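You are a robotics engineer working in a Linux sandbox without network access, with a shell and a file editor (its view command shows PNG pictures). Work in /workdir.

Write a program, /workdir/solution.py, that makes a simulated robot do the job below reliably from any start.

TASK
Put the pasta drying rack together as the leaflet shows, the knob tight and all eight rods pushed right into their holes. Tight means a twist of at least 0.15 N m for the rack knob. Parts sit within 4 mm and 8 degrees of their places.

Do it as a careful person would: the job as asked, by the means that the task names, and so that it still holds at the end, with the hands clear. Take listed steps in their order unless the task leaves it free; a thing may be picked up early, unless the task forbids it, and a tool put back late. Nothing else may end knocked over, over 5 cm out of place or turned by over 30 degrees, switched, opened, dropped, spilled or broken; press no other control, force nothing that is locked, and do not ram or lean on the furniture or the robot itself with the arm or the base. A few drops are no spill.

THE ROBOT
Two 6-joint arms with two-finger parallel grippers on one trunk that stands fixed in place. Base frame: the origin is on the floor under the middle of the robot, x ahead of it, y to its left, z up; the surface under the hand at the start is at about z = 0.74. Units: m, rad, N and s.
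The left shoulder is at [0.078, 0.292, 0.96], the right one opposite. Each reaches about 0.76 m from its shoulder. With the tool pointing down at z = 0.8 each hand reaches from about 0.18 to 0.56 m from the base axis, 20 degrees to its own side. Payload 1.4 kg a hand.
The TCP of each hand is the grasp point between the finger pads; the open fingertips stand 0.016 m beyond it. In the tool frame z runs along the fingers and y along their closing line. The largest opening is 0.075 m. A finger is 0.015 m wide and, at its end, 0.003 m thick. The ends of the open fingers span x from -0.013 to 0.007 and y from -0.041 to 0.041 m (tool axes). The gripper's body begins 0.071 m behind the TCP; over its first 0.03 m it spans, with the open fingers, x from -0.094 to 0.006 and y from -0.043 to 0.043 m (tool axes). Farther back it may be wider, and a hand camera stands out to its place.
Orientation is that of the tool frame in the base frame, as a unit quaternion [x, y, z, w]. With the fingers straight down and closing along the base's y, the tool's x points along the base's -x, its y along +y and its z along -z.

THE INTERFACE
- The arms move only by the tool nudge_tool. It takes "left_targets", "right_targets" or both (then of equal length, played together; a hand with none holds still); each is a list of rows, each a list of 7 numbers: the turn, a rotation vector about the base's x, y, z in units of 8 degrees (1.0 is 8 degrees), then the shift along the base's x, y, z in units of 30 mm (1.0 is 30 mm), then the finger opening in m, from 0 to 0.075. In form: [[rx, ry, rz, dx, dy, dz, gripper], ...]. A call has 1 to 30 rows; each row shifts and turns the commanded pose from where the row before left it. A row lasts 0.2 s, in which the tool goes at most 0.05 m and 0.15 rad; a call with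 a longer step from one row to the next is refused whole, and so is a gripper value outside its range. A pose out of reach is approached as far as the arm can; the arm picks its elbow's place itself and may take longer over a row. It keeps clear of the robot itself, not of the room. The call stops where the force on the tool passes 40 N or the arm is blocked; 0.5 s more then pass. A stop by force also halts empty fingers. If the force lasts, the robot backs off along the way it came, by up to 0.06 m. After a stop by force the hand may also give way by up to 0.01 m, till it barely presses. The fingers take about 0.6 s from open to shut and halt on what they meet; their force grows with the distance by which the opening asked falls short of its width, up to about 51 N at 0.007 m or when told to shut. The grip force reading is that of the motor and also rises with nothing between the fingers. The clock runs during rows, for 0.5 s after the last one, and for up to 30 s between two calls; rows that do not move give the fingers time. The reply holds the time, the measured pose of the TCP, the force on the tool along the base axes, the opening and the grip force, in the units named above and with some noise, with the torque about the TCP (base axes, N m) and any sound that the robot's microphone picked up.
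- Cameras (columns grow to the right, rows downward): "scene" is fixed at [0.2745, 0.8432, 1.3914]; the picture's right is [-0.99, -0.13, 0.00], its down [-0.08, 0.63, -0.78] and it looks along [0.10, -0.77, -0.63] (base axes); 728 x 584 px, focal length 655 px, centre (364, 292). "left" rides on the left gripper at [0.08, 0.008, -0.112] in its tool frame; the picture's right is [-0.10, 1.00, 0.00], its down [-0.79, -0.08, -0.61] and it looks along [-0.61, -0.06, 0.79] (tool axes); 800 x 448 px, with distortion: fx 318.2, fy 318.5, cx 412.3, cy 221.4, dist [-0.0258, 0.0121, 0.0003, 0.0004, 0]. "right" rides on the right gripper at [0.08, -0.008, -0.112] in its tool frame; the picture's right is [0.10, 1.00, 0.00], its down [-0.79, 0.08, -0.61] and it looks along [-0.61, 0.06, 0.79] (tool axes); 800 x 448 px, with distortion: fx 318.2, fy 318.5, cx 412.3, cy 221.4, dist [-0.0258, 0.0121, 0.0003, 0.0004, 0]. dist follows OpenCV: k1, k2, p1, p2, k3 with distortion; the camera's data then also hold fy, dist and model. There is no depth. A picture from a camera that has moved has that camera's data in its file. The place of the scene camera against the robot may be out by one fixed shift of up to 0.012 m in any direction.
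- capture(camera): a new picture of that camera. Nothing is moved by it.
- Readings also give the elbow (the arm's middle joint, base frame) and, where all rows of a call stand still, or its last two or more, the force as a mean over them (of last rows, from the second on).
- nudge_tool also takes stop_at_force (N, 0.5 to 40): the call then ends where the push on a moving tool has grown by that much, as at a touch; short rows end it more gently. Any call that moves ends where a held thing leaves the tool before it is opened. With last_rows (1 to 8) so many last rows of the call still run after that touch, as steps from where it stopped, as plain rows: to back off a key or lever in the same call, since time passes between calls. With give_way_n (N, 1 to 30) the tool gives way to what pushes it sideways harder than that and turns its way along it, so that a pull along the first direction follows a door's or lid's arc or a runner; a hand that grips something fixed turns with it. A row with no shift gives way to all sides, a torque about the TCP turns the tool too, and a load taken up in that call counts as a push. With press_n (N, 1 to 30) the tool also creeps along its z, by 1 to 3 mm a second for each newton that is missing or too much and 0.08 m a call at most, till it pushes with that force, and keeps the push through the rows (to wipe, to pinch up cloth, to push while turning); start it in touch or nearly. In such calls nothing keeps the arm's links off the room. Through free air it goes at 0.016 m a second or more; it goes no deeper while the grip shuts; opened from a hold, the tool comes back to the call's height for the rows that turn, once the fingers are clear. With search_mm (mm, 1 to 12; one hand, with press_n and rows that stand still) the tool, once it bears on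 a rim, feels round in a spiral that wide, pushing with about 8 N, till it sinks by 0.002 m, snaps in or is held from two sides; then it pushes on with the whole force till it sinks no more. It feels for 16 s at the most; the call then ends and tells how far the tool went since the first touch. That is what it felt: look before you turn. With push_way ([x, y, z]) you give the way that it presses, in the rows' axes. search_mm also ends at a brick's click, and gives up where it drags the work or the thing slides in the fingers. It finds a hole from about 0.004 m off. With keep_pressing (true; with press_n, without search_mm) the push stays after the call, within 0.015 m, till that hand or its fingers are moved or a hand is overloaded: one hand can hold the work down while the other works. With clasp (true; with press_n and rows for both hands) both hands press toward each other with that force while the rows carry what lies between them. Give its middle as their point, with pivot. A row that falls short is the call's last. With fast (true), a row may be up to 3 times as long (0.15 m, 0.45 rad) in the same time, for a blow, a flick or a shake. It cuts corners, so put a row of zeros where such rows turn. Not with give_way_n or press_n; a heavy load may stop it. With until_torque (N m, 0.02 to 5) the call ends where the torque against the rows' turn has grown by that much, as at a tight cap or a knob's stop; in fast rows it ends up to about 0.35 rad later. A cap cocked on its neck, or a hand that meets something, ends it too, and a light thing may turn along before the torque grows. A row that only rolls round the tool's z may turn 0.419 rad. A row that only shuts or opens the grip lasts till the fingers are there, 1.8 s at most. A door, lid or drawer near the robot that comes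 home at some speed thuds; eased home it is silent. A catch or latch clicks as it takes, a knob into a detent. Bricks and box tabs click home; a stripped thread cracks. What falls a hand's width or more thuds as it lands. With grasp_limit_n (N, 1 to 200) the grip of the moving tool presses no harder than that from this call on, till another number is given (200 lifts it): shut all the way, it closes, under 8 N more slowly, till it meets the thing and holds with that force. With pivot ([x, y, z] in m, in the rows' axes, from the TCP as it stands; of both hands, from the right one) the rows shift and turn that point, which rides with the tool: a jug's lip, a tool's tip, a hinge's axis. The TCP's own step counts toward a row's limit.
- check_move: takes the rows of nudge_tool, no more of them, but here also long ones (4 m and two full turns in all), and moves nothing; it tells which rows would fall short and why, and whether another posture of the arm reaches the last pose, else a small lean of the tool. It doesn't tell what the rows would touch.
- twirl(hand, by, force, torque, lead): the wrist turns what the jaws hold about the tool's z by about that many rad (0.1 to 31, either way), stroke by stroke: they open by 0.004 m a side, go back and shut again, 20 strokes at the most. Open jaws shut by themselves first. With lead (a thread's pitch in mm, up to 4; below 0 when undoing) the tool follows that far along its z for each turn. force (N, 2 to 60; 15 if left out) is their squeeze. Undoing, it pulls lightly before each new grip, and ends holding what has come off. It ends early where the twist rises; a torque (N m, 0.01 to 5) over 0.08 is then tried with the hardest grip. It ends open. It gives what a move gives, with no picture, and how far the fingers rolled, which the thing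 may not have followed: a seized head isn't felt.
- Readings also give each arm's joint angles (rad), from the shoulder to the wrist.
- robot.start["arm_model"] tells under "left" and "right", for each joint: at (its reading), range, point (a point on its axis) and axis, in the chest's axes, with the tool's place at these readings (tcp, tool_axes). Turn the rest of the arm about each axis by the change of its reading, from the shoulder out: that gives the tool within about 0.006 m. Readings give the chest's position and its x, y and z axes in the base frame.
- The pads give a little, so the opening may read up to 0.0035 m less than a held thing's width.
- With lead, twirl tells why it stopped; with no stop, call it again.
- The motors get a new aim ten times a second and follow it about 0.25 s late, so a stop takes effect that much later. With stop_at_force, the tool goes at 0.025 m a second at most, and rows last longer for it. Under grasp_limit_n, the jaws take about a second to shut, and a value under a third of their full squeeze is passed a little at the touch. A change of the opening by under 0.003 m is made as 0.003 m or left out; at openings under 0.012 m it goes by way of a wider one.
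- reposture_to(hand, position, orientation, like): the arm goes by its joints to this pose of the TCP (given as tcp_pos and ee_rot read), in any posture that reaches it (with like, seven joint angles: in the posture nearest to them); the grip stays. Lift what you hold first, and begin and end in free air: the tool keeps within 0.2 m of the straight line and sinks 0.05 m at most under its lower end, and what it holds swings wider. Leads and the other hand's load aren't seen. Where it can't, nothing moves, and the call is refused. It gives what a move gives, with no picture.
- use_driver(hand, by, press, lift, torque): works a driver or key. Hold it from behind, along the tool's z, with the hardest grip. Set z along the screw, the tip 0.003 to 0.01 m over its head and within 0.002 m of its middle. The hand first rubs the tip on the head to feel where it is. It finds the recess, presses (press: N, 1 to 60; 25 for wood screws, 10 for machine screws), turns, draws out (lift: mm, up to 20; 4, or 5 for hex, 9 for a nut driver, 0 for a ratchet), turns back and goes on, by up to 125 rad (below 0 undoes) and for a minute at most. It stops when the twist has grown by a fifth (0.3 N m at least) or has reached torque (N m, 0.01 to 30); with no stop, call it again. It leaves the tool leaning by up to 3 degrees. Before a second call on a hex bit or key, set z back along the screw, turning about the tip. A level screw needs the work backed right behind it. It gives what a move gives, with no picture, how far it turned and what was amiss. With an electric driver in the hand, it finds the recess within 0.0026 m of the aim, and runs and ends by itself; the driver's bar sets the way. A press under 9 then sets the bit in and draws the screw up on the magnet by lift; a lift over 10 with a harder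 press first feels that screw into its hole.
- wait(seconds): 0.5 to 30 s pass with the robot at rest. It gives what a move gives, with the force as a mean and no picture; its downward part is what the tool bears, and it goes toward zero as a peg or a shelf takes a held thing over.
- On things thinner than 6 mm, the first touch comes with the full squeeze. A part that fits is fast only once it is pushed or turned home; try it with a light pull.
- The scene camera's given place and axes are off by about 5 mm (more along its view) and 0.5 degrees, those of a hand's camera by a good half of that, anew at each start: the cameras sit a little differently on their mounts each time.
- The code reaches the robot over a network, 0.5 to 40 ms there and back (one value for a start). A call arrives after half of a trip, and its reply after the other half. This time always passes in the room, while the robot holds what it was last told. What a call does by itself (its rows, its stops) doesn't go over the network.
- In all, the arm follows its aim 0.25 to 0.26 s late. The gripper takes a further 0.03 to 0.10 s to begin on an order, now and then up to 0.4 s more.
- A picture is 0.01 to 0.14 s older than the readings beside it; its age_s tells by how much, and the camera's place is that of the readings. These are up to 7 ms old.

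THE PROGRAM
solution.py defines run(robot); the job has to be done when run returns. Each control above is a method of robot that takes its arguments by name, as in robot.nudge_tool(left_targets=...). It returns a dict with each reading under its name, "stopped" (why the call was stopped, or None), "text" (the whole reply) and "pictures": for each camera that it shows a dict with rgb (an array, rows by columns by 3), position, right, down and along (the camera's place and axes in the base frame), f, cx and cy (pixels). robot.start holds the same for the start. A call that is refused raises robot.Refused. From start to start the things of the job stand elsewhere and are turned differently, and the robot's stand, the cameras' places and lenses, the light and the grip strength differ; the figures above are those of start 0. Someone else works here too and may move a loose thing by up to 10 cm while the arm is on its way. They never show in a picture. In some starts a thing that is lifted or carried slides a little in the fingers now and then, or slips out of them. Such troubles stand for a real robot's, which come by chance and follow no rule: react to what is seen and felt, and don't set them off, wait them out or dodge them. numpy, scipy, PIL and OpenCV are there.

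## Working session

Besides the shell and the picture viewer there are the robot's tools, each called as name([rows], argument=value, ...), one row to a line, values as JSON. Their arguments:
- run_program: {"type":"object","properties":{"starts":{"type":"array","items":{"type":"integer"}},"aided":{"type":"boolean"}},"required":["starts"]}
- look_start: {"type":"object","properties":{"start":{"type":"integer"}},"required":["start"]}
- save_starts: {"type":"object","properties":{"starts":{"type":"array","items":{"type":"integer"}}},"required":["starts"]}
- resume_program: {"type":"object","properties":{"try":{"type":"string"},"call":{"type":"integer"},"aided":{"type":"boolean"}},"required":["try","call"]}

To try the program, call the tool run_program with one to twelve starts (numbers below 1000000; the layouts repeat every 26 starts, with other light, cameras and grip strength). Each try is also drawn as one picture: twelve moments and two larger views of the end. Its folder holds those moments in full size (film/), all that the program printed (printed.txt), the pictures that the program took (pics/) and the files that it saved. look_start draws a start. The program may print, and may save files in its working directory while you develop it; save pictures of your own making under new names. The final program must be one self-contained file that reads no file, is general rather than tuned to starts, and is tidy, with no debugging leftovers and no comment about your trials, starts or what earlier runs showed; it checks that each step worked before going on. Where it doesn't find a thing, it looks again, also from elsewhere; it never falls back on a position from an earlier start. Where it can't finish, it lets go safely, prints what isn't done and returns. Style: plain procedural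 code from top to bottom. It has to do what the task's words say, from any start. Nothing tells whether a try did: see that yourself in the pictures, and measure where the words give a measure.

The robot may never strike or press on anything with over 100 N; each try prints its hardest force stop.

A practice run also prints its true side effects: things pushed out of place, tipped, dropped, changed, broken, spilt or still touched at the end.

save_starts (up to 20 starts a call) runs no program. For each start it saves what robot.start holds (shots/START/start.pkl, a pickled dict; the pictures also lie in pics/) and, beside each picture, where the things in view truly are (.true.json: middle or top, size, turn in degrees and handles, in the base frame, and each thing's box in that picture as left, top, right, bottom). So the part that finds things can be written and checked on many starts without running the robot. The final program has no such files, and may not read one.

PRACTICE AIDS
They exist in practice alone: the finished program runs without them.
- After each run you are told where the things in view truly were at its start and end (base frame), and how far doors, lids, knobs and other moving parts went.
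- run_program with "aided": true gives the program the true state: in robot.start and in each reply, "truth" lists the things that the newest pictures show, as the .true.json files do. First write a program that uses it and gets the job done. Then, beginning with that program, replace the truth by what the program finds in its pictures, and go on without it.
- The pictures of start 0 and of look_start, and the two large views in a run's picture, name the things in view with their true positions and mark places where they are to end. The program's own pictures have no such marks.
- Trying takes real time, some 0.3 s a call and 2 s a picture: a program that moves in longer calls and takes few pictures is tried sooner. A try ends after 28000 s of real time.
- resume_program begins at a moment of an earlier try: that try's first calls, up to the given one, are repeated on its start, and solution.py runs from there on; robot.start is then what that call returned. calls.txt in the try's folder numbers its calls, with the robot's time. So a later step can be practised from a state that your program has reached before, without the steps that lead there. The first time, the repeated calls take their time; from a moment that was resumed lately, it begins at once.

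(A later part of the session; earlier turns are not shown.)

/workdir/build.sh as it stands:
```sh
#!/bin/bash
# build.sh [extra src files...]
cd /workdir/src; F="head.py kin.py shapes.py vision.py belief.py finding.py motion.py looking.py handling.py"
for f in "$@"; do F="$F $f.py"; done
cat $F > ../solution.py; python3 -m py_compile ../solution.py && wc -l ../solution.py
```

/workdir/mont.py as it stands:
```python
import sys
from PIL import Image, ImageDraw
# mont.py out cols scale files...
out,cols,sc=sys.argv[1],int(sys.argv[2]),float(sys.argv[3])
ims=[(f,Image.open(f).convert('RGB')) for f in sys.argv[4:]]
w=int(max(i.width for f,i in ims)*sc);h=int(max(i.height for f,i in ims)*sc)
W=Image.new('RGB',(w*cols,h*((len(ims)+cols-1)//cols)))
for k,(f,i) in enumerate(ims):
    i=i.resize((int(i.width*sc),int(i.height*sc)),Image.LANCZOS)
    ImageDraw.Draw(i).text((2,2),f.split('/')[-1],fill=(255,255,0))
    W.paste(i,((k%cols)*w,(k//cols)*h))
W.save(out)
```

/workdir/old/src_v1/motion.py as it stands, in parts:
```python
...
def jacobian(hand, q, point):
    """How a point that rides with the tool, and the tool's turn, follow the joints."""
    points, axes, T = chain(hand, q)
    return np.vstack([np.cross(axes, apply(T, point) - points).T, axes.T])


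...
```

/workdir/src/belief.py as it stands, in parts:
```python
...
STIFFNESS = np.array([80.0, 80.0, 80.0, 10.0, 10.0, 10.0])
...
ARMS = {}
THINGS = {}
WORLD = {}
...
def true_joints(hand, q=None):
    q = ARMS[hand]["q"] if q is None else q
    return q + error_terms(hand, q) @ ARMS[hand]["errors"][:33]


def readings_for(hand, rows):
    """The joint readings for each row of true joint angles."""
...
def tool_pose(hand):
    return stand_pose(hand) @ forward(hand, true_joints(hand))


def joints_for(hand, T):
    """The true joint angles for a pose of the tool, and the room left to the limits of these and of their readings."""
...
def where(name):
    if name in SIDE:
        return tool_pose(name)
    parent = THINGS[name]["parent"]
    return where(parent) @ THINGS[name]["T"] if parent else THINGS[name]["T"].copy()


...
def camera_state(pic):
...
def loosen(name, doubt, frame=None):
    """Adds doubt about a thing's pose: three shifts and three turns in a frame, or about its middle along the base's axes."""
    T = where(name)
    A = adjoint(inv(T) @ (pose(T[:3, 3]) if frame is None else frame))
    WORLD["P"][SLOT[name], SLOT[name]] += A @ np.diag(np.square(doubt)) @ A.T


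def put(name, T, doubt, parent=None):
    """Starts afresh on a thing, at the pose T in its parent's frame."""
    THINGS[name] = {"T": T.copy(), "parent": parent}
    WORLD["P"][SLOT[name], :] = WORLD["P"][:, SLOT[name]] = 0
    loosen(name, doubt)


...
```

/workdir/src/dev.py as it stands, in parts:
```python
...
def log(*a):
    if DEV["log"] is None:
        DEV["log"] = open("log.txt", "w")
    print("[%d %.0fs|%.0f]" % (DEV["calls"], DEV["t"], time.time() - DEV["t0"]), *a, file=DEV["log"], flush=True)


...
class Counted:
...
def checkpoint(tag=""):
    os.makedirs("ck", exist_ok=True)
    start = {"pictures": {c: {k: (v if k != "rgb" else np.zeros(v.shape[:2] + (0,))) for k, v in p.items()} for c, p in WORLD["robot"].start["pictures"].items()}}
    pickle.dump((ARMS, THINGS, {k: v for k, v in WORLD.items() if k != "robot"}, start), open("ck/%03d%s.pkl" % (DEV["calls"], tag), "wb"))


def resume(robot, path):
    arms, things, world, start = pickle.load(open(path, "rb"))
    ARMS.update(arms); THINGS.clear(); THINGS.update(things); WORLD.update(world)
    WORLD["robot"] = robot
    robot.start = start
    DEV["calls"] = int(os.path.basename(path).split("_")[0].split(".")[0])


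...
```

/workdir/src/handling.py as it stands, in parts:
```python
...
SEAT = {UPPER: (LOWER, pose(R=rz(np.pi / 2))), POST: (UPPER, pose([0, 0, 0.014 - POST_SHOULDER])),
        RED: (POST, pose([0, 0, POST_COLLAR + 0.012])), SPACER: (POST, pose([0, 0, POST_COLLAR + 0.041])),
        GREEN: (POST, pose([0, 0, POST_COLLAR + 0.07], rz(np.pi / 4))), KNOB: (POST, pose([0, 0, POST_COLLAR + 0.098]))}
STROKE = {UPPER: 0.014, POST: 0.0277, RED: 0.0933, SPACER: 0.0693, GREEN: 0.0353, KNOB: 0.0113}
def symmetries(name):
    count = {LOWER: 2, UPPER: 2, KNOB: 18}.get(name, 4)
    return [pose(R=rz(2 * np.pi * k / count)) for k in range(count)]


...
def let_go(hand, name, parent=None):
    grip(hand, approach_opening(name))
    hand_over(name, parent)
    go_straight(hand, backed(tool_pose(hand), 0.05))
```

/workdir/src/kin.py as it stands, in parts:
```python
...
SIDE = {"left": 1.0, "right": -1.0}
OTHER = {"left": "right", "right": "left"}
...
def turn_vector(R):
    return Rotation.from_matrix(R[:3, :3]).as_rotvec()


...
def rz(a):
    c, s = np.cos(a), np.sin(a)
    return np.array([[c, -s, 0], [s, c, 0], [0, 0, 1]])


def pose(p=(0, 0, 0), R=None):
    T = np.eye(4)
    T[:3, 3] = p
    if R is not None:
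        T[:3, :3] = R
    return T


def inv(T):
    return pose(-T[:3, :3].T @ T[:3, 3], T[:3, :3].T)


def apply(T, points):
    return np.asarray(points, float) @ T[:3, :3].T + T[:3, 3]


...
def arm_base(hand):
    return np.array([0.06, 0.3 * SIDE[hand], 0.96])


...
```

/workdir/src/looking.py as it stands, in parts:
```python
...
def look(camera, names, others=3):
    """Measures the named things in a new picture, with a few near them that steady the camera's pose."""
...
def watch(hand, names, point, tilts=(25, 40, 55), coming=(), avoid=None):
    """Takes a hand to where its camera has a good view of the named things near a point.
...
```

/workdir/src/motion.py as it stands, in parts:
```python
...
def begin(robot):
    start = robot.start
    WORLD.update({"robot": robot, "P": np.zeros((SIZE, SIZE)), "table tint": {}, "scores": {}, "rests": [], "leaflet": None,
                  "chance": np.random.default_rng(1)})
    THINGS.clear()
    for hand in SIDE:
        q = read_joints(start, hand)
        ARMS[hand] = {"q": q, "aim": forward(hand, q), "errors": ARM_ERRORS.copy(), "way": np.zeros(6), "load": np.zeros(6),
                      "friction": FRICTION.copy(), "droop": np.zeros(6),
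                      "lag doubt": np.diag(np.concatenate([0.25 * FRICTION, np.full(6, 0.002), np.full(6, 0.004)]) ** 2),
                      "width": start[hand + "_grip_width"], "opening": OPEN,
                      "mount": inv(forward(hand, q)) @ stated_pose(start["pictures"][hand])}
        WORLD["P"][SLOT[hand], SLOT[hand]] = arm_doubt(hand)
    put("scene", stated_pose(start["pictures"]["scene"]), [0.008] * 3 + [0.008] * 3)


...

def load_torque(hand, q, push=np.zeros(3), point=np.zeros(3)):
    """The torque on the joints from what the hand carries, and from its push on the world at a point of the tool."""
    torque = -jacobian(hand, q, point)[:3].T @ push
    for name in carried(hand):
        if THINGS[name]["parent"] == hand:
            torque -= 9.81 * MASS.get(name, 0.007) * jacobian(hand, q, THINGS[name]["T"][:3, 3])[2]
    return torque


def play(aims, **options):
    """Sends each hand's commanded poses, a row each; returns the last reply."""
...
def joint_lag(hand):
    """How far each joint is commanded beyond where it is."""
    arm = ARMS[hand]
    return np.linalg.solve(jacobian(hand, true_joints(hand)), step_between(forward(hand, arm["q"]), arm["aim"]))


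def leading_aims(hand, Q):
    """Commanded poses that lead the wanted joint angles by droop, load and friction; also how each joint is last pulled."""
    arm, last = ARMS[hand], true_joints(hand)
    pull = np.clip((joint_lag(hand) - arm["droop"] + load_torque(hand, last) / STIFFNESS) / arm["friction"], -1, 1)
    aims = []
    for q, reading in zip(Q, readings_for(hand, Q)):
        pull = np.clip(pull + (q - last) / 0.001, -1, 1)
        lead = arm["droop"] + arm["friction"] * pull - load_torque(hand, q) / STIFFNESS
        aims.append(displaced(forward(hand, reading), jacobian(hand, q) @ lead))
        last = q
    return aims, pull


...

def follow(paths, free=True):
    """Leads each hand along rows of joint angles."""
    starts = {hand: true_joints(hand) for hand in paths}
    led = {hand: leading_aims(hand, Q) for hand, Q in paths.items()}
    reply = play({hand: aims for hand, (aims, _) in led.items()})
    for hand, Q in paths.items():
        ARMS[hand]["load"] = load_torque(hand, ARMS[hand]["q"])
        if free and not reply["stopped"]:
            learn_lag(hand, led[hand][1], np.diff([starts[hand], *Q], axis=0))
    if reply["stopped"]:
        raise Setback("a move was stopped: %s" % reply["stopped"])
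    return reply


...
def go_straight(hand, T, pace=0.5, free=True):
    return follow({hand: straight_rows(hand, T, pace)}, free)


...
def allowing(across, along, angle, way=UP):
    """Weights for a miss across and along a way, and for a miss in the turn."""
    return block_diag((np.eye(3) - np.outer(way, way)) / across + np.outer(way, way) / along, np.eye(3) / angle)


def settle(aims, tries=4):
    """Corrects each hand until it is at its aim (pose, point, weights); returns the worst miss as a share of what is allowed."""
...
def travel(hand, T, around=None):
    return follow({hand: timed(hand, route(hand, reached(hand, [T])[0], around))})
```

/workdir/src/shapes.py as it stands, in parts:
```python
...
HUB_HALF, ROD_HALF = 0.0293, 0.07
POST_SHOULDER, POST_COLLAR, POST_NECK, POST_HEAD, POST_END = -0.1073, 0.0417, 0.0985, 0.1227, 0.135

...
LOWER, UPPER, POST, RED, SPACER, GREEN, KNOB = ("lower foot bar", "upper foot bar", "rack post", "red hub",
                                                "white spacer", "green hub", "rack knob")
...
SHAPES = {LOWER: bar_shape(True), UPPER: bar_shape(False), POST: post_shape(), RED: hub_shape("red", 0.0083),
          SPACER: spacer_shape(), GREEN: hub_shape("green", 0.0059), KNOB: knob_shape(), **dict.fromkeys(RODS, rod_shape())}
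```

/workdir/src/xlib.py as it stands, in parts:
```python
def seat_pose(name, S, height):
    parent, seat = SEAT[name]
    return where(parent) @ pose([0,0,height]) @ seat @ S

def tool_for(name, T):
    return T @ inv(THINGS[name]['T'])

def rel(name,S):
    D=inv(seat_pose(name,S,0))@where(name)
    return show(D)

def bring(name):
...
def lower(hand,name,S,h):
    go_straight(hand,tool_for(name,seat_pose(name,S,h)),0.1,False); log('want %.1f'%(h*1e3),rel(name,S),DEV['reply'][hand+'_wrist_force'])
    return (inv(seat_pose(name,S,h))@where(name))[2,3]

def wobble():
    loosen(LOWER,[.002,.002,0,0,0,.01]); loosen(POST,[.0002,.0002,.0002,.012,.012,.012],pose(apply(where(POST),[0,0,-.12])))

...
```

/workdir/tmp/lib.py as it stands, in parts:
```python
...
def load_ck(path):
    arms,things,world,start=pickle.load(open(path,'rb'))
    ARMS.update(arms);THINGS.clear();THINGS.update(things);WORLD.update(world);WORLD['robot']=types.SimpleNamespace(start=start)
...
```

```bash
cd /workdir/runs/020_start0; python3 - <<'E'
import cv2,numpy as np,glob
fs=sorted(glob.glob('pics/*.png'));print(fs[-8:])
E
python3 ../../mont.py ../../tmp/m.png 2 0.5 ov/128_right.jpg ov/129_left.jpg ov/131_right.jpg ov/132_left.jpg
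```

```text
['pics/137_left.png', 'pics/143_left.png', 'pics/145_left.png', 'pics/147_right.png', 'pics/154_right.png', 'pics/155_left.png', 'pics/157_right.png', 'pics/158_left.png']
```

View /workdir/tmp/m.png

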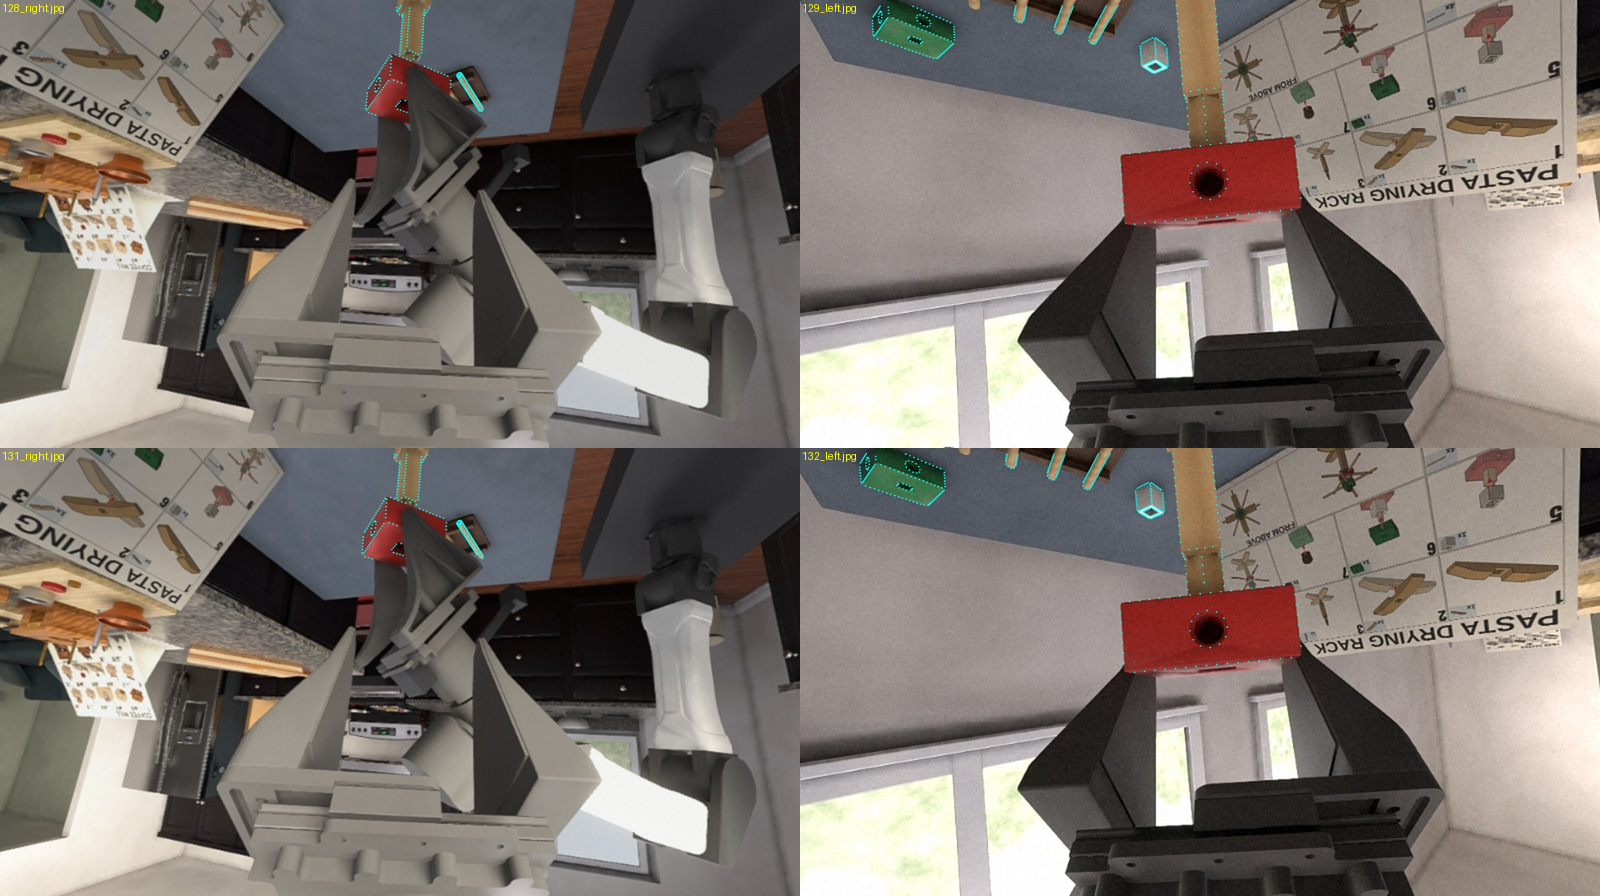

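```bash
cd /workdir; cat > src/x9.py <<'E'

def upright():
    T=where(POST); S=min(symmetries(POST),key=lambda S:np.linalg.norm(turn_vector(inv(seat_pose(POST,S,0))@T)))
    put(POST,SEAT[POST][1]@S,[0]*6,UPPER); loosen(POST,[.0002,.0002,.0003,.003,.003,.015],pose(apply(where(POST),[0,0,-.12])))

def run(robot):
    robot=Counted(robot)
    resume(robot,'/workdir/runs/020_start0/ck/129.pkl')
    name,hand=RED,'left'
    S=min(symmetries(name),key=lambda S:np.linalg.norm(turn_vector(inv(seat_pose(name,S,0))@where(name))))
    tip=np.array([0,0,-0.012]); head=0.081
    coming=[joints_for(hand,tool_for(name,seat_pose(name,S,0)))[0]]
    watch('right',[name,POST],apply(where(name),tip-[0,0,.01]),tilts=(70,85),coming=coming,avoid=camera_state({'camera':hand})[0][:3,3])
    def both():
        look('right',[name,POST]); a=rel(name,S); look(hand,[name,POST]); log('seen',a,rel(name,S))
    both(); checkpoint()
    for dx,dy in ((0,0),(0,0),(0,0),(.8,0),(-.8,0),(0,.8),(0,-.8),(1.5,0),(0,0)):
        off=pose([dx*1e-3,dy*1e-3,0])
        aim=lambda h: tool_for(name,seat_pose(name,S,h)@off)
        go_straight(hand,aim(head+0.006),0.1,False)
        go_straight(hand,aim(head+0.002),0.1)
        settle({hand:(aim(head+0.002),apply(THINGS[name]['T'],tip),allowing(0.0004,0.0015,0.015))},2)
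        loosen(POST,[.0002,.0002,0,.002,.002,.004],pose(apply(where(POST),[0,0,-.12]))); both()
        go_straight(hand,aim(head-0.003),0.1,False); log('PECK',dx,dy,rel(name,S))
        loosen(POST,[.0002,.0002,0,.008,.008,.004],pose(apply(where(POST),[0,0,-.12]))); both()
        loosen(POST,[.0002,.0002,0,.008,.008,.004],pose(apply(where(POST),[0,0,-.12])))
        checkpoint()
        go_straight(hand,aim(head+0.004),0.1,False); both()
E
./build.sh dev xlib x9
```

```text
1820 ../solution.py
```

resume_program(try="020_start0", call=129)

```text
start 0: the program ran to its end; ended at 306 s after 112 calls; force stops 0; side effects: pasta hub red is still touched; picture: runs/021_start0/film.png
truly, at the start (base frame, m): lower foot bar middle [0.451, 0.032, 0.754], turned -89.0 degrees; upper foot bar middle [0.254, -0.001, 0.754], turned 103.0 degrees; rack post middle [0.493, 0.236, 0.753], turned -76.0 degrees; red hub middle [0.571, 0.059, 0.752], turned -180.0 degrees; white spacer middle [0.557, -0.266, 0.757], turned 160.0 degrees; green hub middle [0.369, 0.117, 0.752], turned 152.0 degrees; drying rod middle [0.384, 0.4, 0.759], turned -77.0 degrees; drying rod middle [0.425, 0.41, 0.759], turned -77.0 degrees; drying rod middle [0.466, 0.42, 0.759], turned -77.0 degrees; drying rod middle [0.507, 0.429, 0.759], turned -77.0 degrees; drying rod middle [0.336, -0.217, 0.759], turned -86.0 degrees; drying rod middle [0.378, -0.214, 0.759], turned -86.0 degrees; drying rod middle [0.421, -0.211, 0.759], turned -86.0 degrees; drying rod middle [0.463, -0.209, 0.759], turned -86.0 degrees; rack knob middle [0.573, -0.055, 0.756], turned -94.0 degrees; rod rest middle [0.4, -0.213, 0.75], turned -86.0 degrees
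truly, at the end (base frame, m): lower foot bar middle [0.392, 0.024, 0.754], turned -135.0 degrees; upper foot bar middle [0.392, 0.024, 0.754], turned 135.0 degrees; rack post middle [0.392, 0.024, 0.876], turned -135.0 degrees; red hub middle [0.392, 0.024, 1.015], turned 135.0 degrees; white spacer middle [0.557, -0.266, 0.757], turned 160.0 degrees; green hub middle [0.29, -0.385, 0.752], turned 163.0 degrees; drying rod middle [0.384, 0.4, 0.759], turned -77.0 degrees; drying rod middle [0.425, 0.41, 0.759], turned -77.0 degrees; drying rod middle [0.466, 0.42, 0.759], turned -77.0 degrees; drying rod middle [0.507, 0.429, 0.759], turned -77.0 degrees; drying rod middle [0.336, -0.217, 0.759], turned -86.0 degrees; drying rod middle [0.378, -0.214, 0.759], turned -86.0 degrees; drying rod middle [0.421, -0.211, 0.759], turned -86.0 degrees; drying rod middle [0.463, -0.209, 0.759], turned -86.0 degrees; rack knob middle [0.573, -0.055, 0.756], turned -94.0 degrees; rod rest middle [0.4, -0.213, 0.75], turned -86.0 degrees
```

```bash
cd /workdir; grep -E "seen|PECK|route" runs/021_start0/log.txt | cut -c1-150; ls runs/021_start0/ov | head -8; cd runs/021_start0; python3 ../../mont.py ../../tmp/m.png 1 0.8 $(ls ov/*right* | head -1)
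```

```text
[129 0s|63] route right to [ 286.   -1. 1011.] 0.3s 103 gap 37
[135 239s|101] seen [ 1.5  0.9 88. ] [-0.3 -0.9 -0.1] [ 1.6  1.  88. ] [-0.3 -0.9 -0.1]
[141 244s|108] seen [ 0.1 -0.2 81.2] [ 0.   0.5 -0.3] [-0.  -0.5 81. ] [ 0.   0.5 -0.3]
[142 245s|110] PECK 0 0 [-0.5  0.2 78.7] [-0.  -0.   0.2]
[144 245s|112] seen [-0.4  0.5 78.9] [-0.2 -0.1  0.1] [-0.5 -0.3 78.8] [-0.  -0.1  0.1]
[147 247s|115] seen [-0.4  1.1 82.9] [-0.1  0.1 -0.1] [-0.3  1.3 83. ] [-0.1  0.1 -0. ]
[153 252s|122] seen [-0.5  0.8 81.7] [-0.3  0.1  0.1] [-0.4  1.  81.7] [-0.2  0.1  0.1]
[154 253s|124] PECK 0 0 [-0.7  1.3 76.6] [0.1 0.1 0. ]
[156 253s|126] seen [-0.4  1.3 76.6] [ 0.1  0.1 -0. ] [-0.6  0.7 76.6] [ 0.2  0.1 -0. ]
[159 255s|129] seen [-0.3  0.  82.1] [-0.2  0.1 -0.1] [-0.5 -0.4 82. ] [-0.1  0.2 -0.1]
[165 259s|136] seen [-0.4  0.1 82.5] [ 0.2 -0.2 -0.3] [-0.3  0.3 82.5] [ 0.2 -0.2 -0.3]
[166 261s|137] PECK 0 0 [ 0.4  0.2 78.2] [ 0.1 -0.1  0.2]
[168 261s|139] seen [ 0.6  0.6 78.3] [ 0.  -0.1  0.1] [ 0.5  0.1 78.3] [ 0.1 -0.1  0.2]
[171 263s|143] seen [ 0.5 -0.2 86.1] [-0.2 -0.  -0.2] [ 0.2 -1.  85.9] [-0.1  0.  -0.2]
[177 267s|148] seen [ 0.7  0.7 83. ] [-0.1 -0.2 -0.1] [ 1.   1.  83.1] [-0.1 -0.2  0. ]
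[178 268s|149] PECK 0.8 0 [ 0.8  0.9 77.1] [-0.1 -0.1  0. ]
[180 268s|151] seen [ 0.9  1.2 77.2] [-0.1 -0.1 -0. ] [ 0.8  0.7 77.2] [-0.  -0.1  0.1]
[183 270s|155] seen [ 1.4  1.2 83.7] [-0.2  0.1 -0. ] [ 1.2  1.  83.6] [-0.1  0.   0. ]
[188 274s|160] seen [-0.6  0.2 83.8] [-0.5 -0.1  0.3] [-0.7 -0.4 83.7] [-0.5 -0.1  0.3]
[189 275s|162] PECK -0.8 0 [-0.4 -0.4 77. ] [-0.   0.1  0. ]
[191 275s|164] seen [-0.2  0.3 77.1] [-0.1  0.1  0. ] [-0.4  0.2 77. ] [-0.1  0.1  0.1]
[194 277s|167] seen [-0.3  0.7 83.6] [0.  0.  0.1] [-0.5  0.1 83.5] [0.1 0.  0.1]
[200 281s|174] seen [ 0.3  1.  83.7] [-0.2 -0.3  0. ] [ 0.4  0.9 83.8] [-0.2 -0.3  0.1]
[201 282s|176] PECK 0 0.8 [ 0.4  1.  77.5] [-0.1 -0.1  0.1]
[203 282s|178] seen [ 0.6  1.1 77.5] [-0.1 -0.   0.1] [ 0.4  0.7 77.5] [ 0.1 -0.1  0.2]
[206 284s|182] seen [-0.5  0.3 82.2] [-0.4  0.2 -0.3] [-0.6 -0.1 82.1] [-0.3  0.3 -0.3]
[212 288s|189] seen [-0.4 -0.4 80.3] [-0.1  0.2 -0.1] [-0.4 -0.5 80.3] [-0.1  0.2 -0. ]
[213 290s|191] PECK 0 -0.8 [-0.4 -0.8 77.1] [-0.1  0.1 -0.1]
[215 290s|193] seen [-0.5 -0.5 77. ] [-0.2  0.  -0.1] [-0.5 -0.5 77. ] [-0.2  0.  -0. ]
[218 292s|198] seen [-0.2 -0.5 82.9] [ 0.1  0.2 -0.2] [-0.5 -1.3 82.8] [ 0.2  0.1 -0.2]
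[224 296s|205] seen [ 1.  -0.4 83. ] [ 0.3 -0.3 -0.2] [ 1.3 -0.1 83.1] [ 0.3 -0.3 -0.2]
[225 298s|207] PECK 1.5 0 [ 1.7 -0.3 79.7] [-0.  -0.3 -0.4]
[227 298s|209] seen [ 1.   0.2 79.7] [-0.1 -0.5 -0.4] [ 0.7 -0.5 79.6] [-0.  -0.5 -0.4]
[230 299s|214] seen [ 1.9 -0.4 84.2] [-0.1 -0.  -0.2] [ 2.1 -0.1 84.3] [-0.1 -0.  -0.1]
[235 303s|220] seen [-0.1  0.1 82.6] [ 0.2 -0.  -0.4] [-0.1  0.1 82.6] [ 0.3 -0.1 -0.3]
[236 304s|222] PECK 0 0 [-0.   0.4 78.6] [0.1 0.1 0. ]
[238 304s|224] seen [ 0.   0.9 78.7] [-0.   0.1  0. ] [-0.1  0.3 78.6] [0.1 0.1 0.1]
[241 306s|229] seen [ 0.   0.5 85.5] [-0.2  0.2 -0.1] [-0.2 -0.2 85.5] [-0.1  0.1 -0. ]
134_right.jpg
135_left.jpg
140_right.jpg
141_left.jpg
143_right.jpg
144_left.jpg
146_right.jpg
147_left.jpg
```

View /workdir/tmp/m.png

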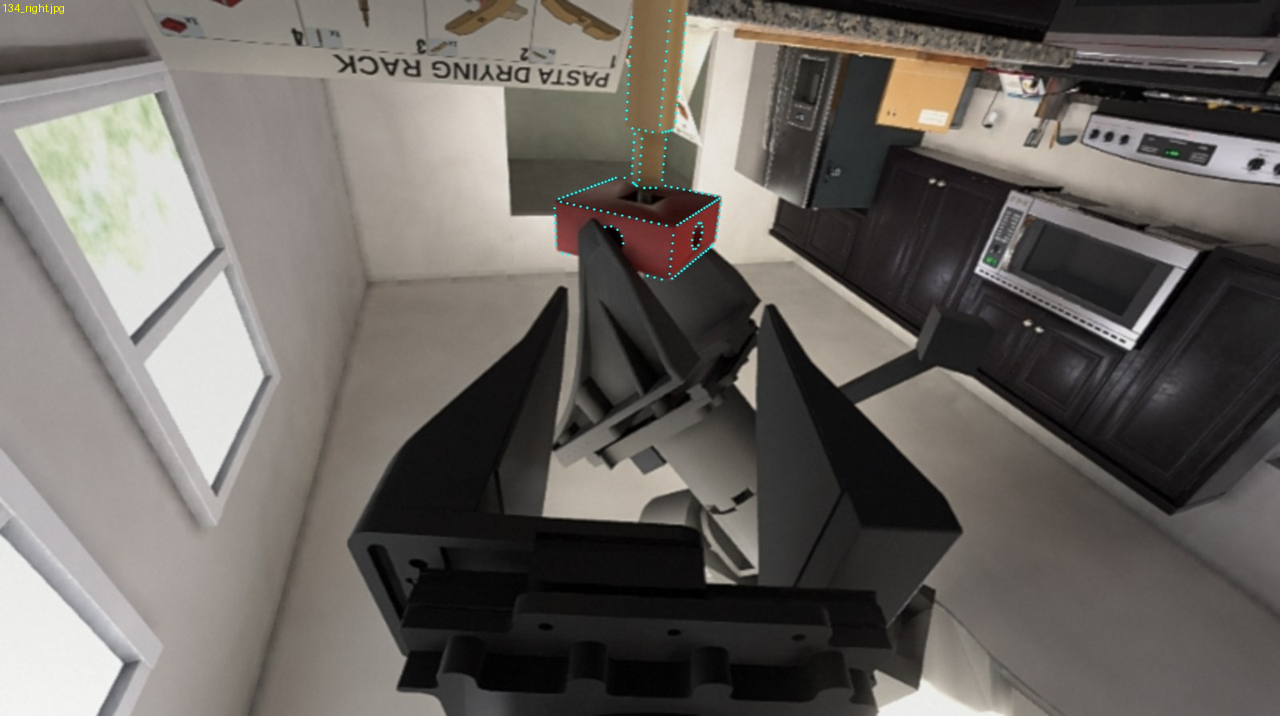

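```bash
cd /workdir/runs/021_start0; python3 - <<'E'
import cv2,numpy as np,glob
fs=sorted(glob.glob('pics/*right.png'));f=[x for x in fs if int(x[5:8])>154][0];print(f)
im=cv2.imread(f)[70:190,330:470][::-1,::-1]
im=cv2.resize(im,None,fx=7,fy=7,interpolation=cv2.INTER_CUBIC)
im=(255*(im/255.)**0.6).astype(np.uint8)
cv2.imwrite('../../tmp/m.png',im)
E
sed -n 122,136p calls.txt | cut -c1-420; grep -n "^130\|^ *130" ../020_start0/calls.txt | cut -c1-900; head -12 log.txt | cut -c1-200
```

```text
pics/163_right.png
122 209.1 s capture
123 211.0 s nudge_tool
124 211.8 s nudge_tool
125 212.5 s nudge_tool
126 213.2 s nudge_tool
127 214.0 s nudge_tool
128 214.0 s capture
129 214.2 s capture
130 221.4 s nudge_tool
131 227.9 s nudge_tool
132 234.5 s nudge_tool
133 239.2 s nudge_tool
134 239.2 s capture
135 239.4 s capture
136 240.7 s nudge_tool
130:130 215.8 s nudge_tool
[129 0s|63] route right to [ 286.   -1. 1011.] 0.3s 103 gap 37
[134 239s|100] measure right 0.0s RE 0.73/0.4 PO 0.87/0.5
[135 239s|101] measure left 0.1s RE 0.88/0.0 PO 0.86/0.1 r3 0.93/0.1 r2 0.93/0.1 r1 0.90/0.1
[135 239s|101] seen [ 1.5  0.9 88. ] [-0.3 -0.9 -0.1] [ 1.6  1.  88. ] [-0.3 -0.9 -0.1]
[139 244s|106] settle ['left'] [np.float64(2.4)] -> 1.6 in 2 [0.2 0.3 1.7]
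[140 244s|107] measure right 0.0s RE 0.74/0.3 PO 0.83/0.2
[141 244s|108] measure left 0.1s RE 0.86/0.0 PO 0.92/0.4 r4 0.93/0.4 r3 0.93/0.4 r2 0.93/0.4
[141 244s|108] seen [ 0.1 -0.2 81.2] [ 0.   0.5 -0.3] [-0.  -0.5 81. ] [ 0.   0.5 -0.3]
[142 245s|110] PECK 0 0 [-0.5  0.2 78.7] [-0.  -0.   0.2]
[143 245s|111] measure right 0.0s RE 0.71/0.3 PO 0.83/0.2
[144 245s|112] measure left 0.1s RE 0.89/0.0 PO 0.95/0.6 r4 0.93/0.6 r3 0.93/0.6 r2 0.93/0.6
[144 245s|112] seen [-0.4  0.5 78.9] [-0.2 -0.1  0.1] [-0.5 -0.3 78.8] [-0.  -0.1  0.1]
```

View /workdir/tmp/m.png

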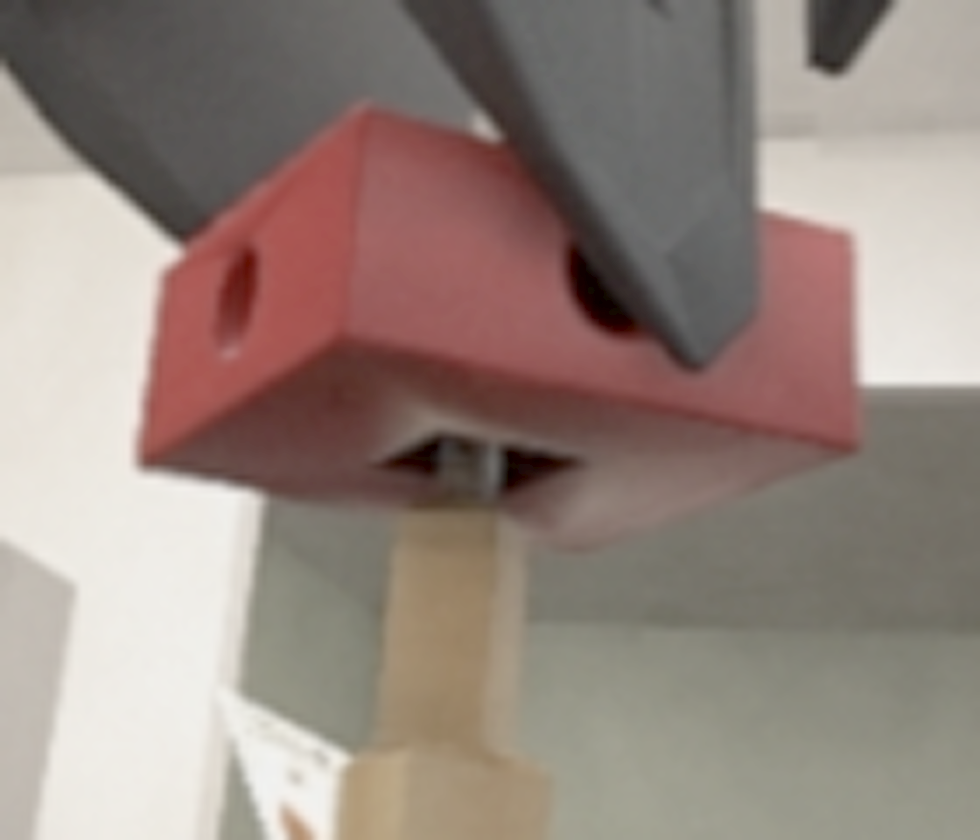

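```bash
cd /workdir; cat > tmp/h1.py <<'E'
exec(open('/workdir/tmp/lib.py').read())
import glob
for f in ['020_start0/ck/120_m','020_start0/ck/122_m','020_start0/ck/128_m','020_start0/ck/129','020_start0/ck/131_m','021_start0/ck/134_m','021_start0/ck/140_m','021_start0/ck/143_m','021_start0/ck/146_m']:
    load_ck('/workdir/runs/'+f+'.pkl'); a=ARMS['left']
    print(f,(a['q']*1e3).round(1),'lag',(joint_lag('left')*1e3).round(1),'droop',(a['droop']*1e3).round(1),'ld',(a['load']/STIFFNESS*1e3).round(1))
print(a['friction']*1e3)
E
OMP_NUM_THREADS=1 python3 tmp/h1.py
```

```text
020_start0/ck/120_m [ 663.7  102.9 1640.9  618.  1495.7 -111.9] lag [  1.9  -8.3   5.1 -14.3  -1.3   2.7] droop [-0.5  3.   1.  -0.6 -0.1  1.6] ld [0.  2.5 2.4 6.7 0.2 0.1]
020_start0/ck/122_m [ 663.4  103.  1641.2  618.2 1493.9 -112. ] lag [  2.2  -8.4   4.8 -14.5   0.6   2.6] droop [-0.5  3.   1.  -0.6 -0.1  1.6] ld [0.  2.5 2.4 6.7 0.2 0.1]
020_start0/ck/128_m [ 635.1   99.6 1761.1  498.8 1466.  -110. ] lag [  0.4 -10.9  -7.3 -12.9   4.   -2.3] droop [-1.2  0.6 -0.7 -0.7 -0.2 -0.2] ld [0.  2.5 2.4 6.7 0.4 0. ]
020_start0/ck/129 [ 635.1   99.6 1761.1  498.8 1466.  -110. ] lag [  0.4 -10.9  -7.3 -12.9   4.   -2.3] droop [-1.2  0.6 -0.7 -0.7 -0.2 -0.2] ld [0.  2.5 2.4 6.7 0.4 0. ]
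020_start0/ck/131_m [ 640.3  105.  1783.5  455.6 1473.3 -112.1] lag [ 1.9 11.   7.2  5.1  3.6 -3.3] droop [-1.2  0.6 -0.7 -0.7 -0.2 -0.2] ld [0.  2.6 2.4 6.9 0.4 0.1]
021_start0/ck/134_m [ 635.    97.8 1758.3  497.3 1466.  -110. ] lag [  0.4  -9.2  -4.6 -11.4   4.   -2.3] droop [-1.2  0.6 -0.7 -0.7 -0.2 -0.2] ld [0.  2.5 2.4 6.7 0.4 0. ]
021_start0/ck/140_m [ 645.5  111.6 1755.5  512.7 1478.2 -115.1] lag [ 0.3  6.  -8.7 -4.5  6.   2.1] droop [-1.9  0.4  0.7 -3.1  0.6 -0.2] ld [0.  2.5 2.4 6.5 0.3 0.1]
021_start0/ck/143_m [ 642.3  103.5 1778.6  487.2 1481.9 -108. ] lag [ -1.3 -10.9   4.1 -16.3   1.6   0.1] droop [-1.9  0.4  0.7 -3.1  0.6 -0.2] ld [0.  2.5 2.4 6.6 0.3 0.1]
021_start0/ck/146_m [ 639.3  106.9 1756.5  511.1 1479.9 -112. ] lag [ -2.3   8.8 -14.2  -0.8  -1.5  -1.8] droop [-1.9  0.4  0.7 -3.1  0.6 -0.2] ld [0.  2.5 2.4 6.6 0.3 0.1]
[ 3.503 12.379  7.01   5.944  4.116  3.516]
```

```bash
cd /workdir; cat >> src/xlib.py <<'E'

def upright():
    T=where(POST); S=min(symmetries(POST),key=lambda S:np.linalg.norm(turn_vector(inv(seat_pose(POST,S,0))@T)))
    put(POST,SEAT[POST][1]@S,[0]*6,UPPER); loosen(POST,[.0002,.0002,.0003,.003,.003,.015],pose(apply(where(POST),[0,0,-.12])))

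def sway(a): loosen(POST,[.0002,.0002,0,a,a,.004],pose(apply(where(POST),[0,0,-.12])))

def nearest_symmetry(name):
    return min(symmetries(name),key=lambda S:np.linalg.norm(turn_vector(inv(seat_pose(name,S,0))@where(name))))

def slide_on(hand,name,S,stops):
    def both():
        look(OTHER[hand],[name,POST]); a=rel(name,S); look(hand,[name,POST]); log('seen',a,rel(name,S))
    for h in stops:
        for attempt in range(4):
            lag=lower(hand,name,S,h)
            if lag<0.0022: break
            at=h+lag
            sway(.008); both(); sway(.008)
            go_straight(hand,tool_for(name,seat_pose(name,S,at+0.005)),0.1,False); both()
        else: return False
    return True
E
cat > src/x9.py <<'E'

def run(robot):
    robot=Counted(robot)
    resume(robot,'/workdir/runs/021_start0/ck/241_m.pkl')
    name,hand=RED,'left'
    S=nearest_symmetry(name)
    for name in (RED,SPACER,GREEN):
        head=STROKE[name]-0.0123
        if name!=RED:
            hand,S=bring(name)
            tip=np.array([0,0,-SHAPES[name]['boxes'][0,5]])
            coming=[joints_for(hand,tool_for(name,seat_pose(name,S,0)))[0]]
            loosen(name,[.001,.0002,.001,.003,.01,.003],tool_pose(hand)); look(hand,[name,POST])
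            watch(OTHER[hand],[name,POST],apply(where(POST),[0,0,POST_HEAD]),tilts=(55,70),coming=coming,avoid=camera_state({'camera':hand})[0][:3,3])
            for h in (None,head+0.008):
                if h: lower(hand,name,S,h)
                look(OTHER[hand],[name,POST]); a=rel(name,S); look(hand,[name,POST]); log('seen',a,rel(name,S))
            checkpoint()
        if not slide_on(hand,name,S,[head-0.005]+([head-0.0242+0.003,head-0.0242-0.005,head-0.0242-0.02] if name!=GREEN else [])+[0.001]): return
        checkpoint()
        let_go(hand,name,POST); wobble(); loosen(name,[.001,.001,.003,.02,.02,.02]); look(OTHER[hand],[name,POST]); log('lies',rel(name,S)); look(hand,[name,POST]); log('lies',rel(name,S)); checkpoint()
E
./build.sh dev xlib x9
```

```text
1835 ../solution.py
```

resume_program(try="021_start0", call=241)

```text
start 0: the program ran to its end; ended at 397 s after 68 calls; force stops 0; side effects: none; picture: runs/022_start0/film.png
truly, at the start (base frame, m): lower foot bar middle [0.451, 0.032, 0.754], turned -89.0 degrees; upper foot bar middle [0.254, -0.001, 0.754], turned 103.0 degrees; rack post middle [0.493, 0.236, 0.753], turned -76.0 degrees; red hub middle [0.571, 0.059, 0.752], turned -180.0 degrees; white spacer middle [0.557, -0.266, 0.757], turned 160.0 degrees; green hub middle [0.369, 0.117, 0.752], turned 152.0 degrees; drying rod middle [0.384, 0.4, 0.759], turned -77.0 degrees; drying rod middle [0.425, 0.41, 0.759], turned -77.0 degrees; drying rod middle [0.466, 0.42, 0.759], turned -77.0 degrees; drying rod middle [0.507, 0.429, 0.759], turned -77.0 degrees; drying rod middle [0.336, -0.217, 0.759], turned -86.0 degrees; drying rod middle [0.378, -0.214, 0.759], turned -86.0 degrees; drying rod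 middle [0.421, -0.211, 0.759], turned -86.0 degrees; drying rod middle [0.463, -0.209, 0.759], turned -86.0 degrees; rack knob middle [0.573, -0.055, 0.756], turned -94.0 degrees; rod rest middle [0.4, -0.213, 0.75], turned -86.0 degrees
truly, at the end (base frame, m): lower foot bar middle [0.392, 0.024, 0.754], turned -135.0 degrees; upper foot bar middle [0.392, 0.024, 0.754], turned 135.0 degrees; rack post middle [0.392, 0.024, 0.876], turned -135.0 degrees; red hub middle [0.392, 0.024, 0.93], turned 135.0 degrees; white spacer middle [0.392, 0.024, 0.959], turned -134.0 degrees; green hub middle [0.392, 0.024, 0.988], turned -89.0 degrees; drying rod middle [0.384, 0.4, 0.759], turned -77.0 degrees; drying rod middle [0.425, 0.41, 0.759], turned -77.0 degrees; drying rod middle [0.466, 0.42, 0.759], turned -77.0 degrees; drying rod middle [0.507, 0.429, 0.759], turned -77.0 degrees; drying rod middle [0.336, -0.217, 0.759], turned -86.0 degrees; drying rod middle [0.378, -0.214, 0.759], turned -86.0 degrees; drying rod middle [0.463, -0.209, 0.759], turned -86.0 degrees; rack knob middle [0.573, -0.055, 0.756], turned -94.0 degrees; rod rest middle [0.4, -0.213, 0.75], turned -86.0 degrees; rod rest middle [0.445, 0.415, 0.75], turned -77.0 degrees
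```

```bash
cd /workdir; cut -c1-150 runs/022_start0/log.txt | grep -v measure | tail -70; ls runs/022_start0/ck | grep -v _m
```

```text
[242 308s|147] want 76.0 [-0.8  0.8 76.9] [-0.1  0.   0.1] [1.7, -1.0, 0.5]
[243 310s|150] want 59.8 [-0.1  0.7 58.8] [-0.1  0.2  0. ] [-0.1, 1.7, 0.3]
[244 311s|151] want 51.8 [ 0.1  0.2 51.1] [-0.2  0.2  0. ] [0.4, 1.2, 1.2]
[245 313s|154] want 36.8 [-0.  -0.2 35.7] [0.  0.  0.1] [0.7, -0.7, 1.6]
[246 316s|158] want 1.0 [-0.2 -0.4  0.8] [ 0.1  0.3 -0.1] [0.1, 0.0, 2.0]
[249 318s|162] lies [ 0.4 -0.1  0.6] [-0.3 -0.1  0.2]
[250 318s|163] lies [ 0.4 -0.2  0.7] [-0.  -0.2  0.1]
[250 318s|164] plan 0.15183281898498535 (np.float64(0.3666860115091097), 'right', '[0.  0.  2.6] [  0. 140.   0.]')
[250 318s|164] route left to [299. 419. 996.] 0.0s 37 gap -9
[251 322s|166] route right to [ 527. -249.  795.] 0.2s 68 gap 25
[255 329s|171] settle ['right'] [np.float64(0.6)] -> 0.6 in 0 [-0.   0.6 -0.6]
[258 331s|175] in hand [1.7 0.4 0.3] [-0.   0.8 -0.1]
[258 331s|175] route right to [ 400.   30. 1045.] 0.1s 45 gap 18
[260 334s|182] route left to [ 351.  105. 1069.] 0.0s 31 gap 40
[263 338s|190] seen [ 2.8 -3.5 88. ] [-0.  -0.8 -0.4] [ 3.  -3.4 87.9] [ 0.1 -0.9 -0.1]
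[264 341s|194] want 65.0 [-1.7  0.1 66.3] [0.  0.1 0. ] [2.1, 2.7, 0.5]
[266 341s|196] seen [-1.8  0.  66.4] [-0.   0.1 -0.3] [-1.8  0.1 66.3] [ 0.   0.1 -0.2]
[267 343s|199] want 52.0 [ 5.   0.2 57.7] [-0.  -1.7  0. ] [-1.2, -0.3, 0.6]
[269 343s|201] seen [-3.3  0.6 57.9] [-0.1 -3.5 -0.2] [-3.2  0.4 57.9] [-0.1 -3.6 -0. ]
[272 346s|208] seen [ 5.9  0.1 62.1] [0.3 1.8 0.1] [ 6.2  1.  62.1] [0.2 1.9 0.2]
[273 349s|212] want 52.0 [-1.3 -0.2 52.3] [-0.1  0.3  0.2] [2.6, 3.2, 0.7]
[274 351s|216] want 35.8 [-1.3  0.1 39.1] [ 0.  -0.1 -0.1] [3.7, 1.2, 0.2]
[276 351s|218] seen [-0.8 -0.7 39.1] [ 0.2  0.1 -0.1] [-0.9  0.1 38.7] [ 0.   0.2 -0.2]
[279 353s|223] seen [-0.5 -0.3 42.1] [ 0.2  0.7 -0.1] [-0.   0.5 42.3] [ 0.1  0.8 -0.1]
[280 355s|225] want 35.8 [-1.8  0.3 36.8] [-0.   0.4 -0. ] [1.3, 1.4, 0.8]
[281 356s|227] want 27.8 [-1.1  0.1 26.4] [-0.   0.  -0.1] [0.5, 0.4, 1.9]
[282 358s|230] want 12.8 [-1.6 -0.5 12. ] [-0.  -0.1 -0.1] [-0.7, 0.0, 0.8]
[283 360s|233] want 1.0 [-1.9 -0.2  1. ] [-0.1  0.   0.1] [-1.1, -1.0, 0.5]
[286 362s|235] lies [-0.6 -1.1  0.1] [-0.3  0.2 -0.4]
[287 362s|237] lies [-0.5 -0.5  0.2] [-0.3  0.  -0.3]
[287 362s|237] plan 0.13763666152954102 (np.float64(1.943473599819129), 'right', '[0.  0.  8.2] [  0. 148.   0.]')
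[287 362s|237] route left to [299. 419. 996.] 0.0s 31 gap 27
[288 366s|240] route right to [ 303. -352.  804.] 0.5s 87 gap 21
[292 375s|246] settle ['right'] [np.float64(0.7)] -> 0.7 in 0 [ 0.8 -0.7  0.2]
[295 378s|251] in hand [-0.3  0.3  0.2] [ 0.1  0.7 -0.1]
[295 378s|251] route right to [ 398.   29. 1045.] 0.2s 68 gap 18
[297 383s|261] route left to [ 343.  120. 1043.] 0.0s 44 gap 47
[300 386s|269] seen [ 1.3 -2.1 56.2] [ 0.3 -0.2 -0.4] [ 1.3 -2.1 56.3] [ 0.3 -0.2 -0.4]
[301 390s|275] want 31.0 [-1.2  0.2 28.3] [-0.3  0.3  0.1] [2.4, 3.7, 1.0]
[303 390s|278] seen [-1.2  0.1 28.2] [-0.3  0.2  0.2] [-1.2  0.1 28.3] [-0.3  0.3  0.2]
[304 392s|282] want 18.0 [ 0.4 -0.9 16.1] [-0.3 -0.1 -0.2] [4.0, 6.1, 1.1]
[305 394s|286] want 1.0 [-0.4 -0.4  0.9] [ 0.1 -0.2  0.1] [3.2, 4.2, 2.0]
[308 397s|290] lies [-0.1  0.2  0.7] [0.1 0.1 0.1]
[309 397s|291] lies [ 0.1 -0.   0.8] [0.3 0.3 0. ]
246.pkl
250.pkl
266.pkl
283.pkl
287.pkl
303.pkl
305.pkl
309.pkl
```

```bash
cd /workdir; python3 - <<'E'
import re
p='src/motion.py'; s=open(p).read()
s=s.replace('''"way": np.zeros(6), "load": np.zeros(6),''','''"way": np.zeros(6), "load": np.zeros(6), "push": np.zeros(6),''')
s=s.replace('''def load_torque(hand, q, push=np.zeros(3), point=np.zeros(3)):
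    """The torque on the joints from what the hand carries, and from its push on the world at a point of the tool."""
    torque = -jacobian(hand, q, point)[:3].T @ push
''','''def load_torque(hand, q, push):
    """The torque on the joints from what the hand carries, and from its push on the world: a force and a moment at the TCP."""
    torque = -jacobian(hand, q).T @ push
''')
s=s.replace('''def leading_aims(hand, Q):
    """Commanded poses that lead the wanted joint angles by droop, load and friction; also how each joint is last pulled."""
    arm, last = ARMS[hand], true_joints(hand)
    pull = np.clip((joint_lag(hand) - arm["droop"] + load_torque(hand, last) / STIFFNESS) / arm["friction"], -1, 1)
    aims = []
    for q, reading in zip(Q, readings_for(hand, Q)):
        pull = np.clip(pull + (q - last) / 0.001, -1, 1)
        lead = arm["droop"] + arm["friction"] * pull - load_torque(hand, q) / STIFFNESS
''','''def leading_aims(hand, Q, push):
    """Commanded poses that lead the wanted joint angles by droop, load and friction, while the push changes to a new one.

    Also gives how each joint is last pulled."""
    arm, last = ARMS[hand], true_joints(hand)
    pull = np.clip((joint_lag(hand) - arm["droop"] + load_torque(hand, last, arm["push"]) / STIFFNESS) / arm["friction"], -1, 1)
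    aims = []
    for q, reading, wrench in zip(Q, readings_for(hand, Q), np.linspace(arm["push"], push, len(Q) + 1)[1:]):
        pull = np.clip(pull + (q - last) / 0.001, -1, 1)
        lead = arm["droop"] + arm["friction"] * pull - load_torque(hand, q, wrench) / STIFFNESS
''')
s=s.replace('''def follow(paths, free=True):
    """Leads each hand along rows of joint angles."""
    starts = {hand: true_joints(hand) for hand in paths}
    led = {hand: leading_aims(hand, Q) for hand, Q in paths.items()}
    reply = play({hand: aims for hand, (aims, _) in led.items()})
    for hand, Q in paths.items():
        ARMS[hand]["load"] = load_torque(hand, ARMS[hand]["q"])
''','''def follow(paths, free=True, pushes=None):
    """Leads each hand along rows of joint angles, at whose end it pushes as given."""
    starts = {hand: true_joints(hand) for hand in paths}
    pushes = pushes or dict.fromkeys(paths, np.zeros(6))
    led = {hand: leading_aims(hand, Q, pushes[hand]) for hand, Q in paths.items()}
    reply = play({hand: aims for hand, (aims, _) in led.items()})
    for hand, Q in paths.items():
        ARMS[hand].update(push=pushes[hand], load=load_torque(hand, ARMS[hand]["q"], pushes[hand]))
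''')
open(p,'w').write(s)
p='src/dev.py'; s=open(p).read()
s=s.replace('''    WORLD["robot"] = robot
''','''    WORLD["robot"] = robot
    for h in SIDE: ARMS[h].setdefault("push", np.zeros(6))
''')
open(p,'w').write(s)
p='src/shapes.py'; s=open(p).read()
s=s.replace("-0.1073, 0.0417, 0.0985, 0.1227, 0.135","-0.1077, 0.0419, 0.0985, 0.1227, 0.135")
open(p,'w').write(s)
E
cat >> src/xlib.py <<'E'

def felt(hand):
    a=ARMS[hand]; q=true_joints(hand)
    tau=STIFFNESS*(joint_lag(hand)-a['droop'])+load_torque(hand,q,np.zeros(6))
    return tau, np.linalg.solve(jacobian(hand,q).T,tau)

def swung(T,axis,angle,drop=0.0):
    return axis@pose([0,0,-drop],rz(angle))@inv(axis)@T
E
cat > src/x10.py <<'E'

def run(robot):
    robot=Counted(robot)
    resume(robot,'/workdir/runs/022_start0/ck/309.pkl')
    name=KNOB
    for n in (RED,SPACER,GREEN):
        S=nearest_symmetry(n); put(n,SEAT[n][1]@S,[.0003,.0003,.0002,.005,.005,.02],POST)
    hand,S=bring(name)
    q=true_joints(hand); log('q',q)
    radial=np.arctan2(*(where(POST)[:3,3]-arm_base(hand))[1::-1]); T=tool_pose(hand); heading=np.arctan2(T[1,2],T[0,2])
    log('heading',np.degrees([radial,heading]))
    for a in range(-120,121,15): log(a,joints_for(hand,swung(tool_for(name,seat_pose(name,S,0.005)),where(POST),radial-heading+np.radians(a))))
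    S=S@pose(R=rz(radial-heading+np.radians(45)))
    travel(hand,tool_for(name,seat_pose(name,S,0.03)))
    coming=[joints_for(hand,swung(tool_for(name,seat_pose(name,S,0)),where(POST),a))[0] for a in (0,-.8,-1.57)]
    loosen(name,[.001,.0002,.001,.003,.01,.003],tool_pose(hand)); look(hand,[name,POST,GREEN])
    watch(OTHER[hand],[name,GREEN],apply(where(POST),[0,0,POST_END]),tilts=(55,70,85),coming=coming,avoid=camera_state({'camera':hand})[0][:3,3])
    for h in (None,0.016):
        if h: lower(hand,name,S,h)
        look(OTHER[hand],[name,POST,GREEN]); a=rel(name,S); look(hand,[name,POST,GREEN]); log('seen',a,rel(name,S))
    checkpoint()
    for h in (0.012,0.009,0.006,0.003):
        lower(hand,name,S,h)
    sway(.008); look(OTHER[hand],[name,POST,GREEN]); a=rel(name,S); look(hand,[name,POST,GREEN]); log('seen',a,rel(name,S))
    checkpoint()
E
./build.sh dev xlib x10
```

```text
1851 ../solution.py
```

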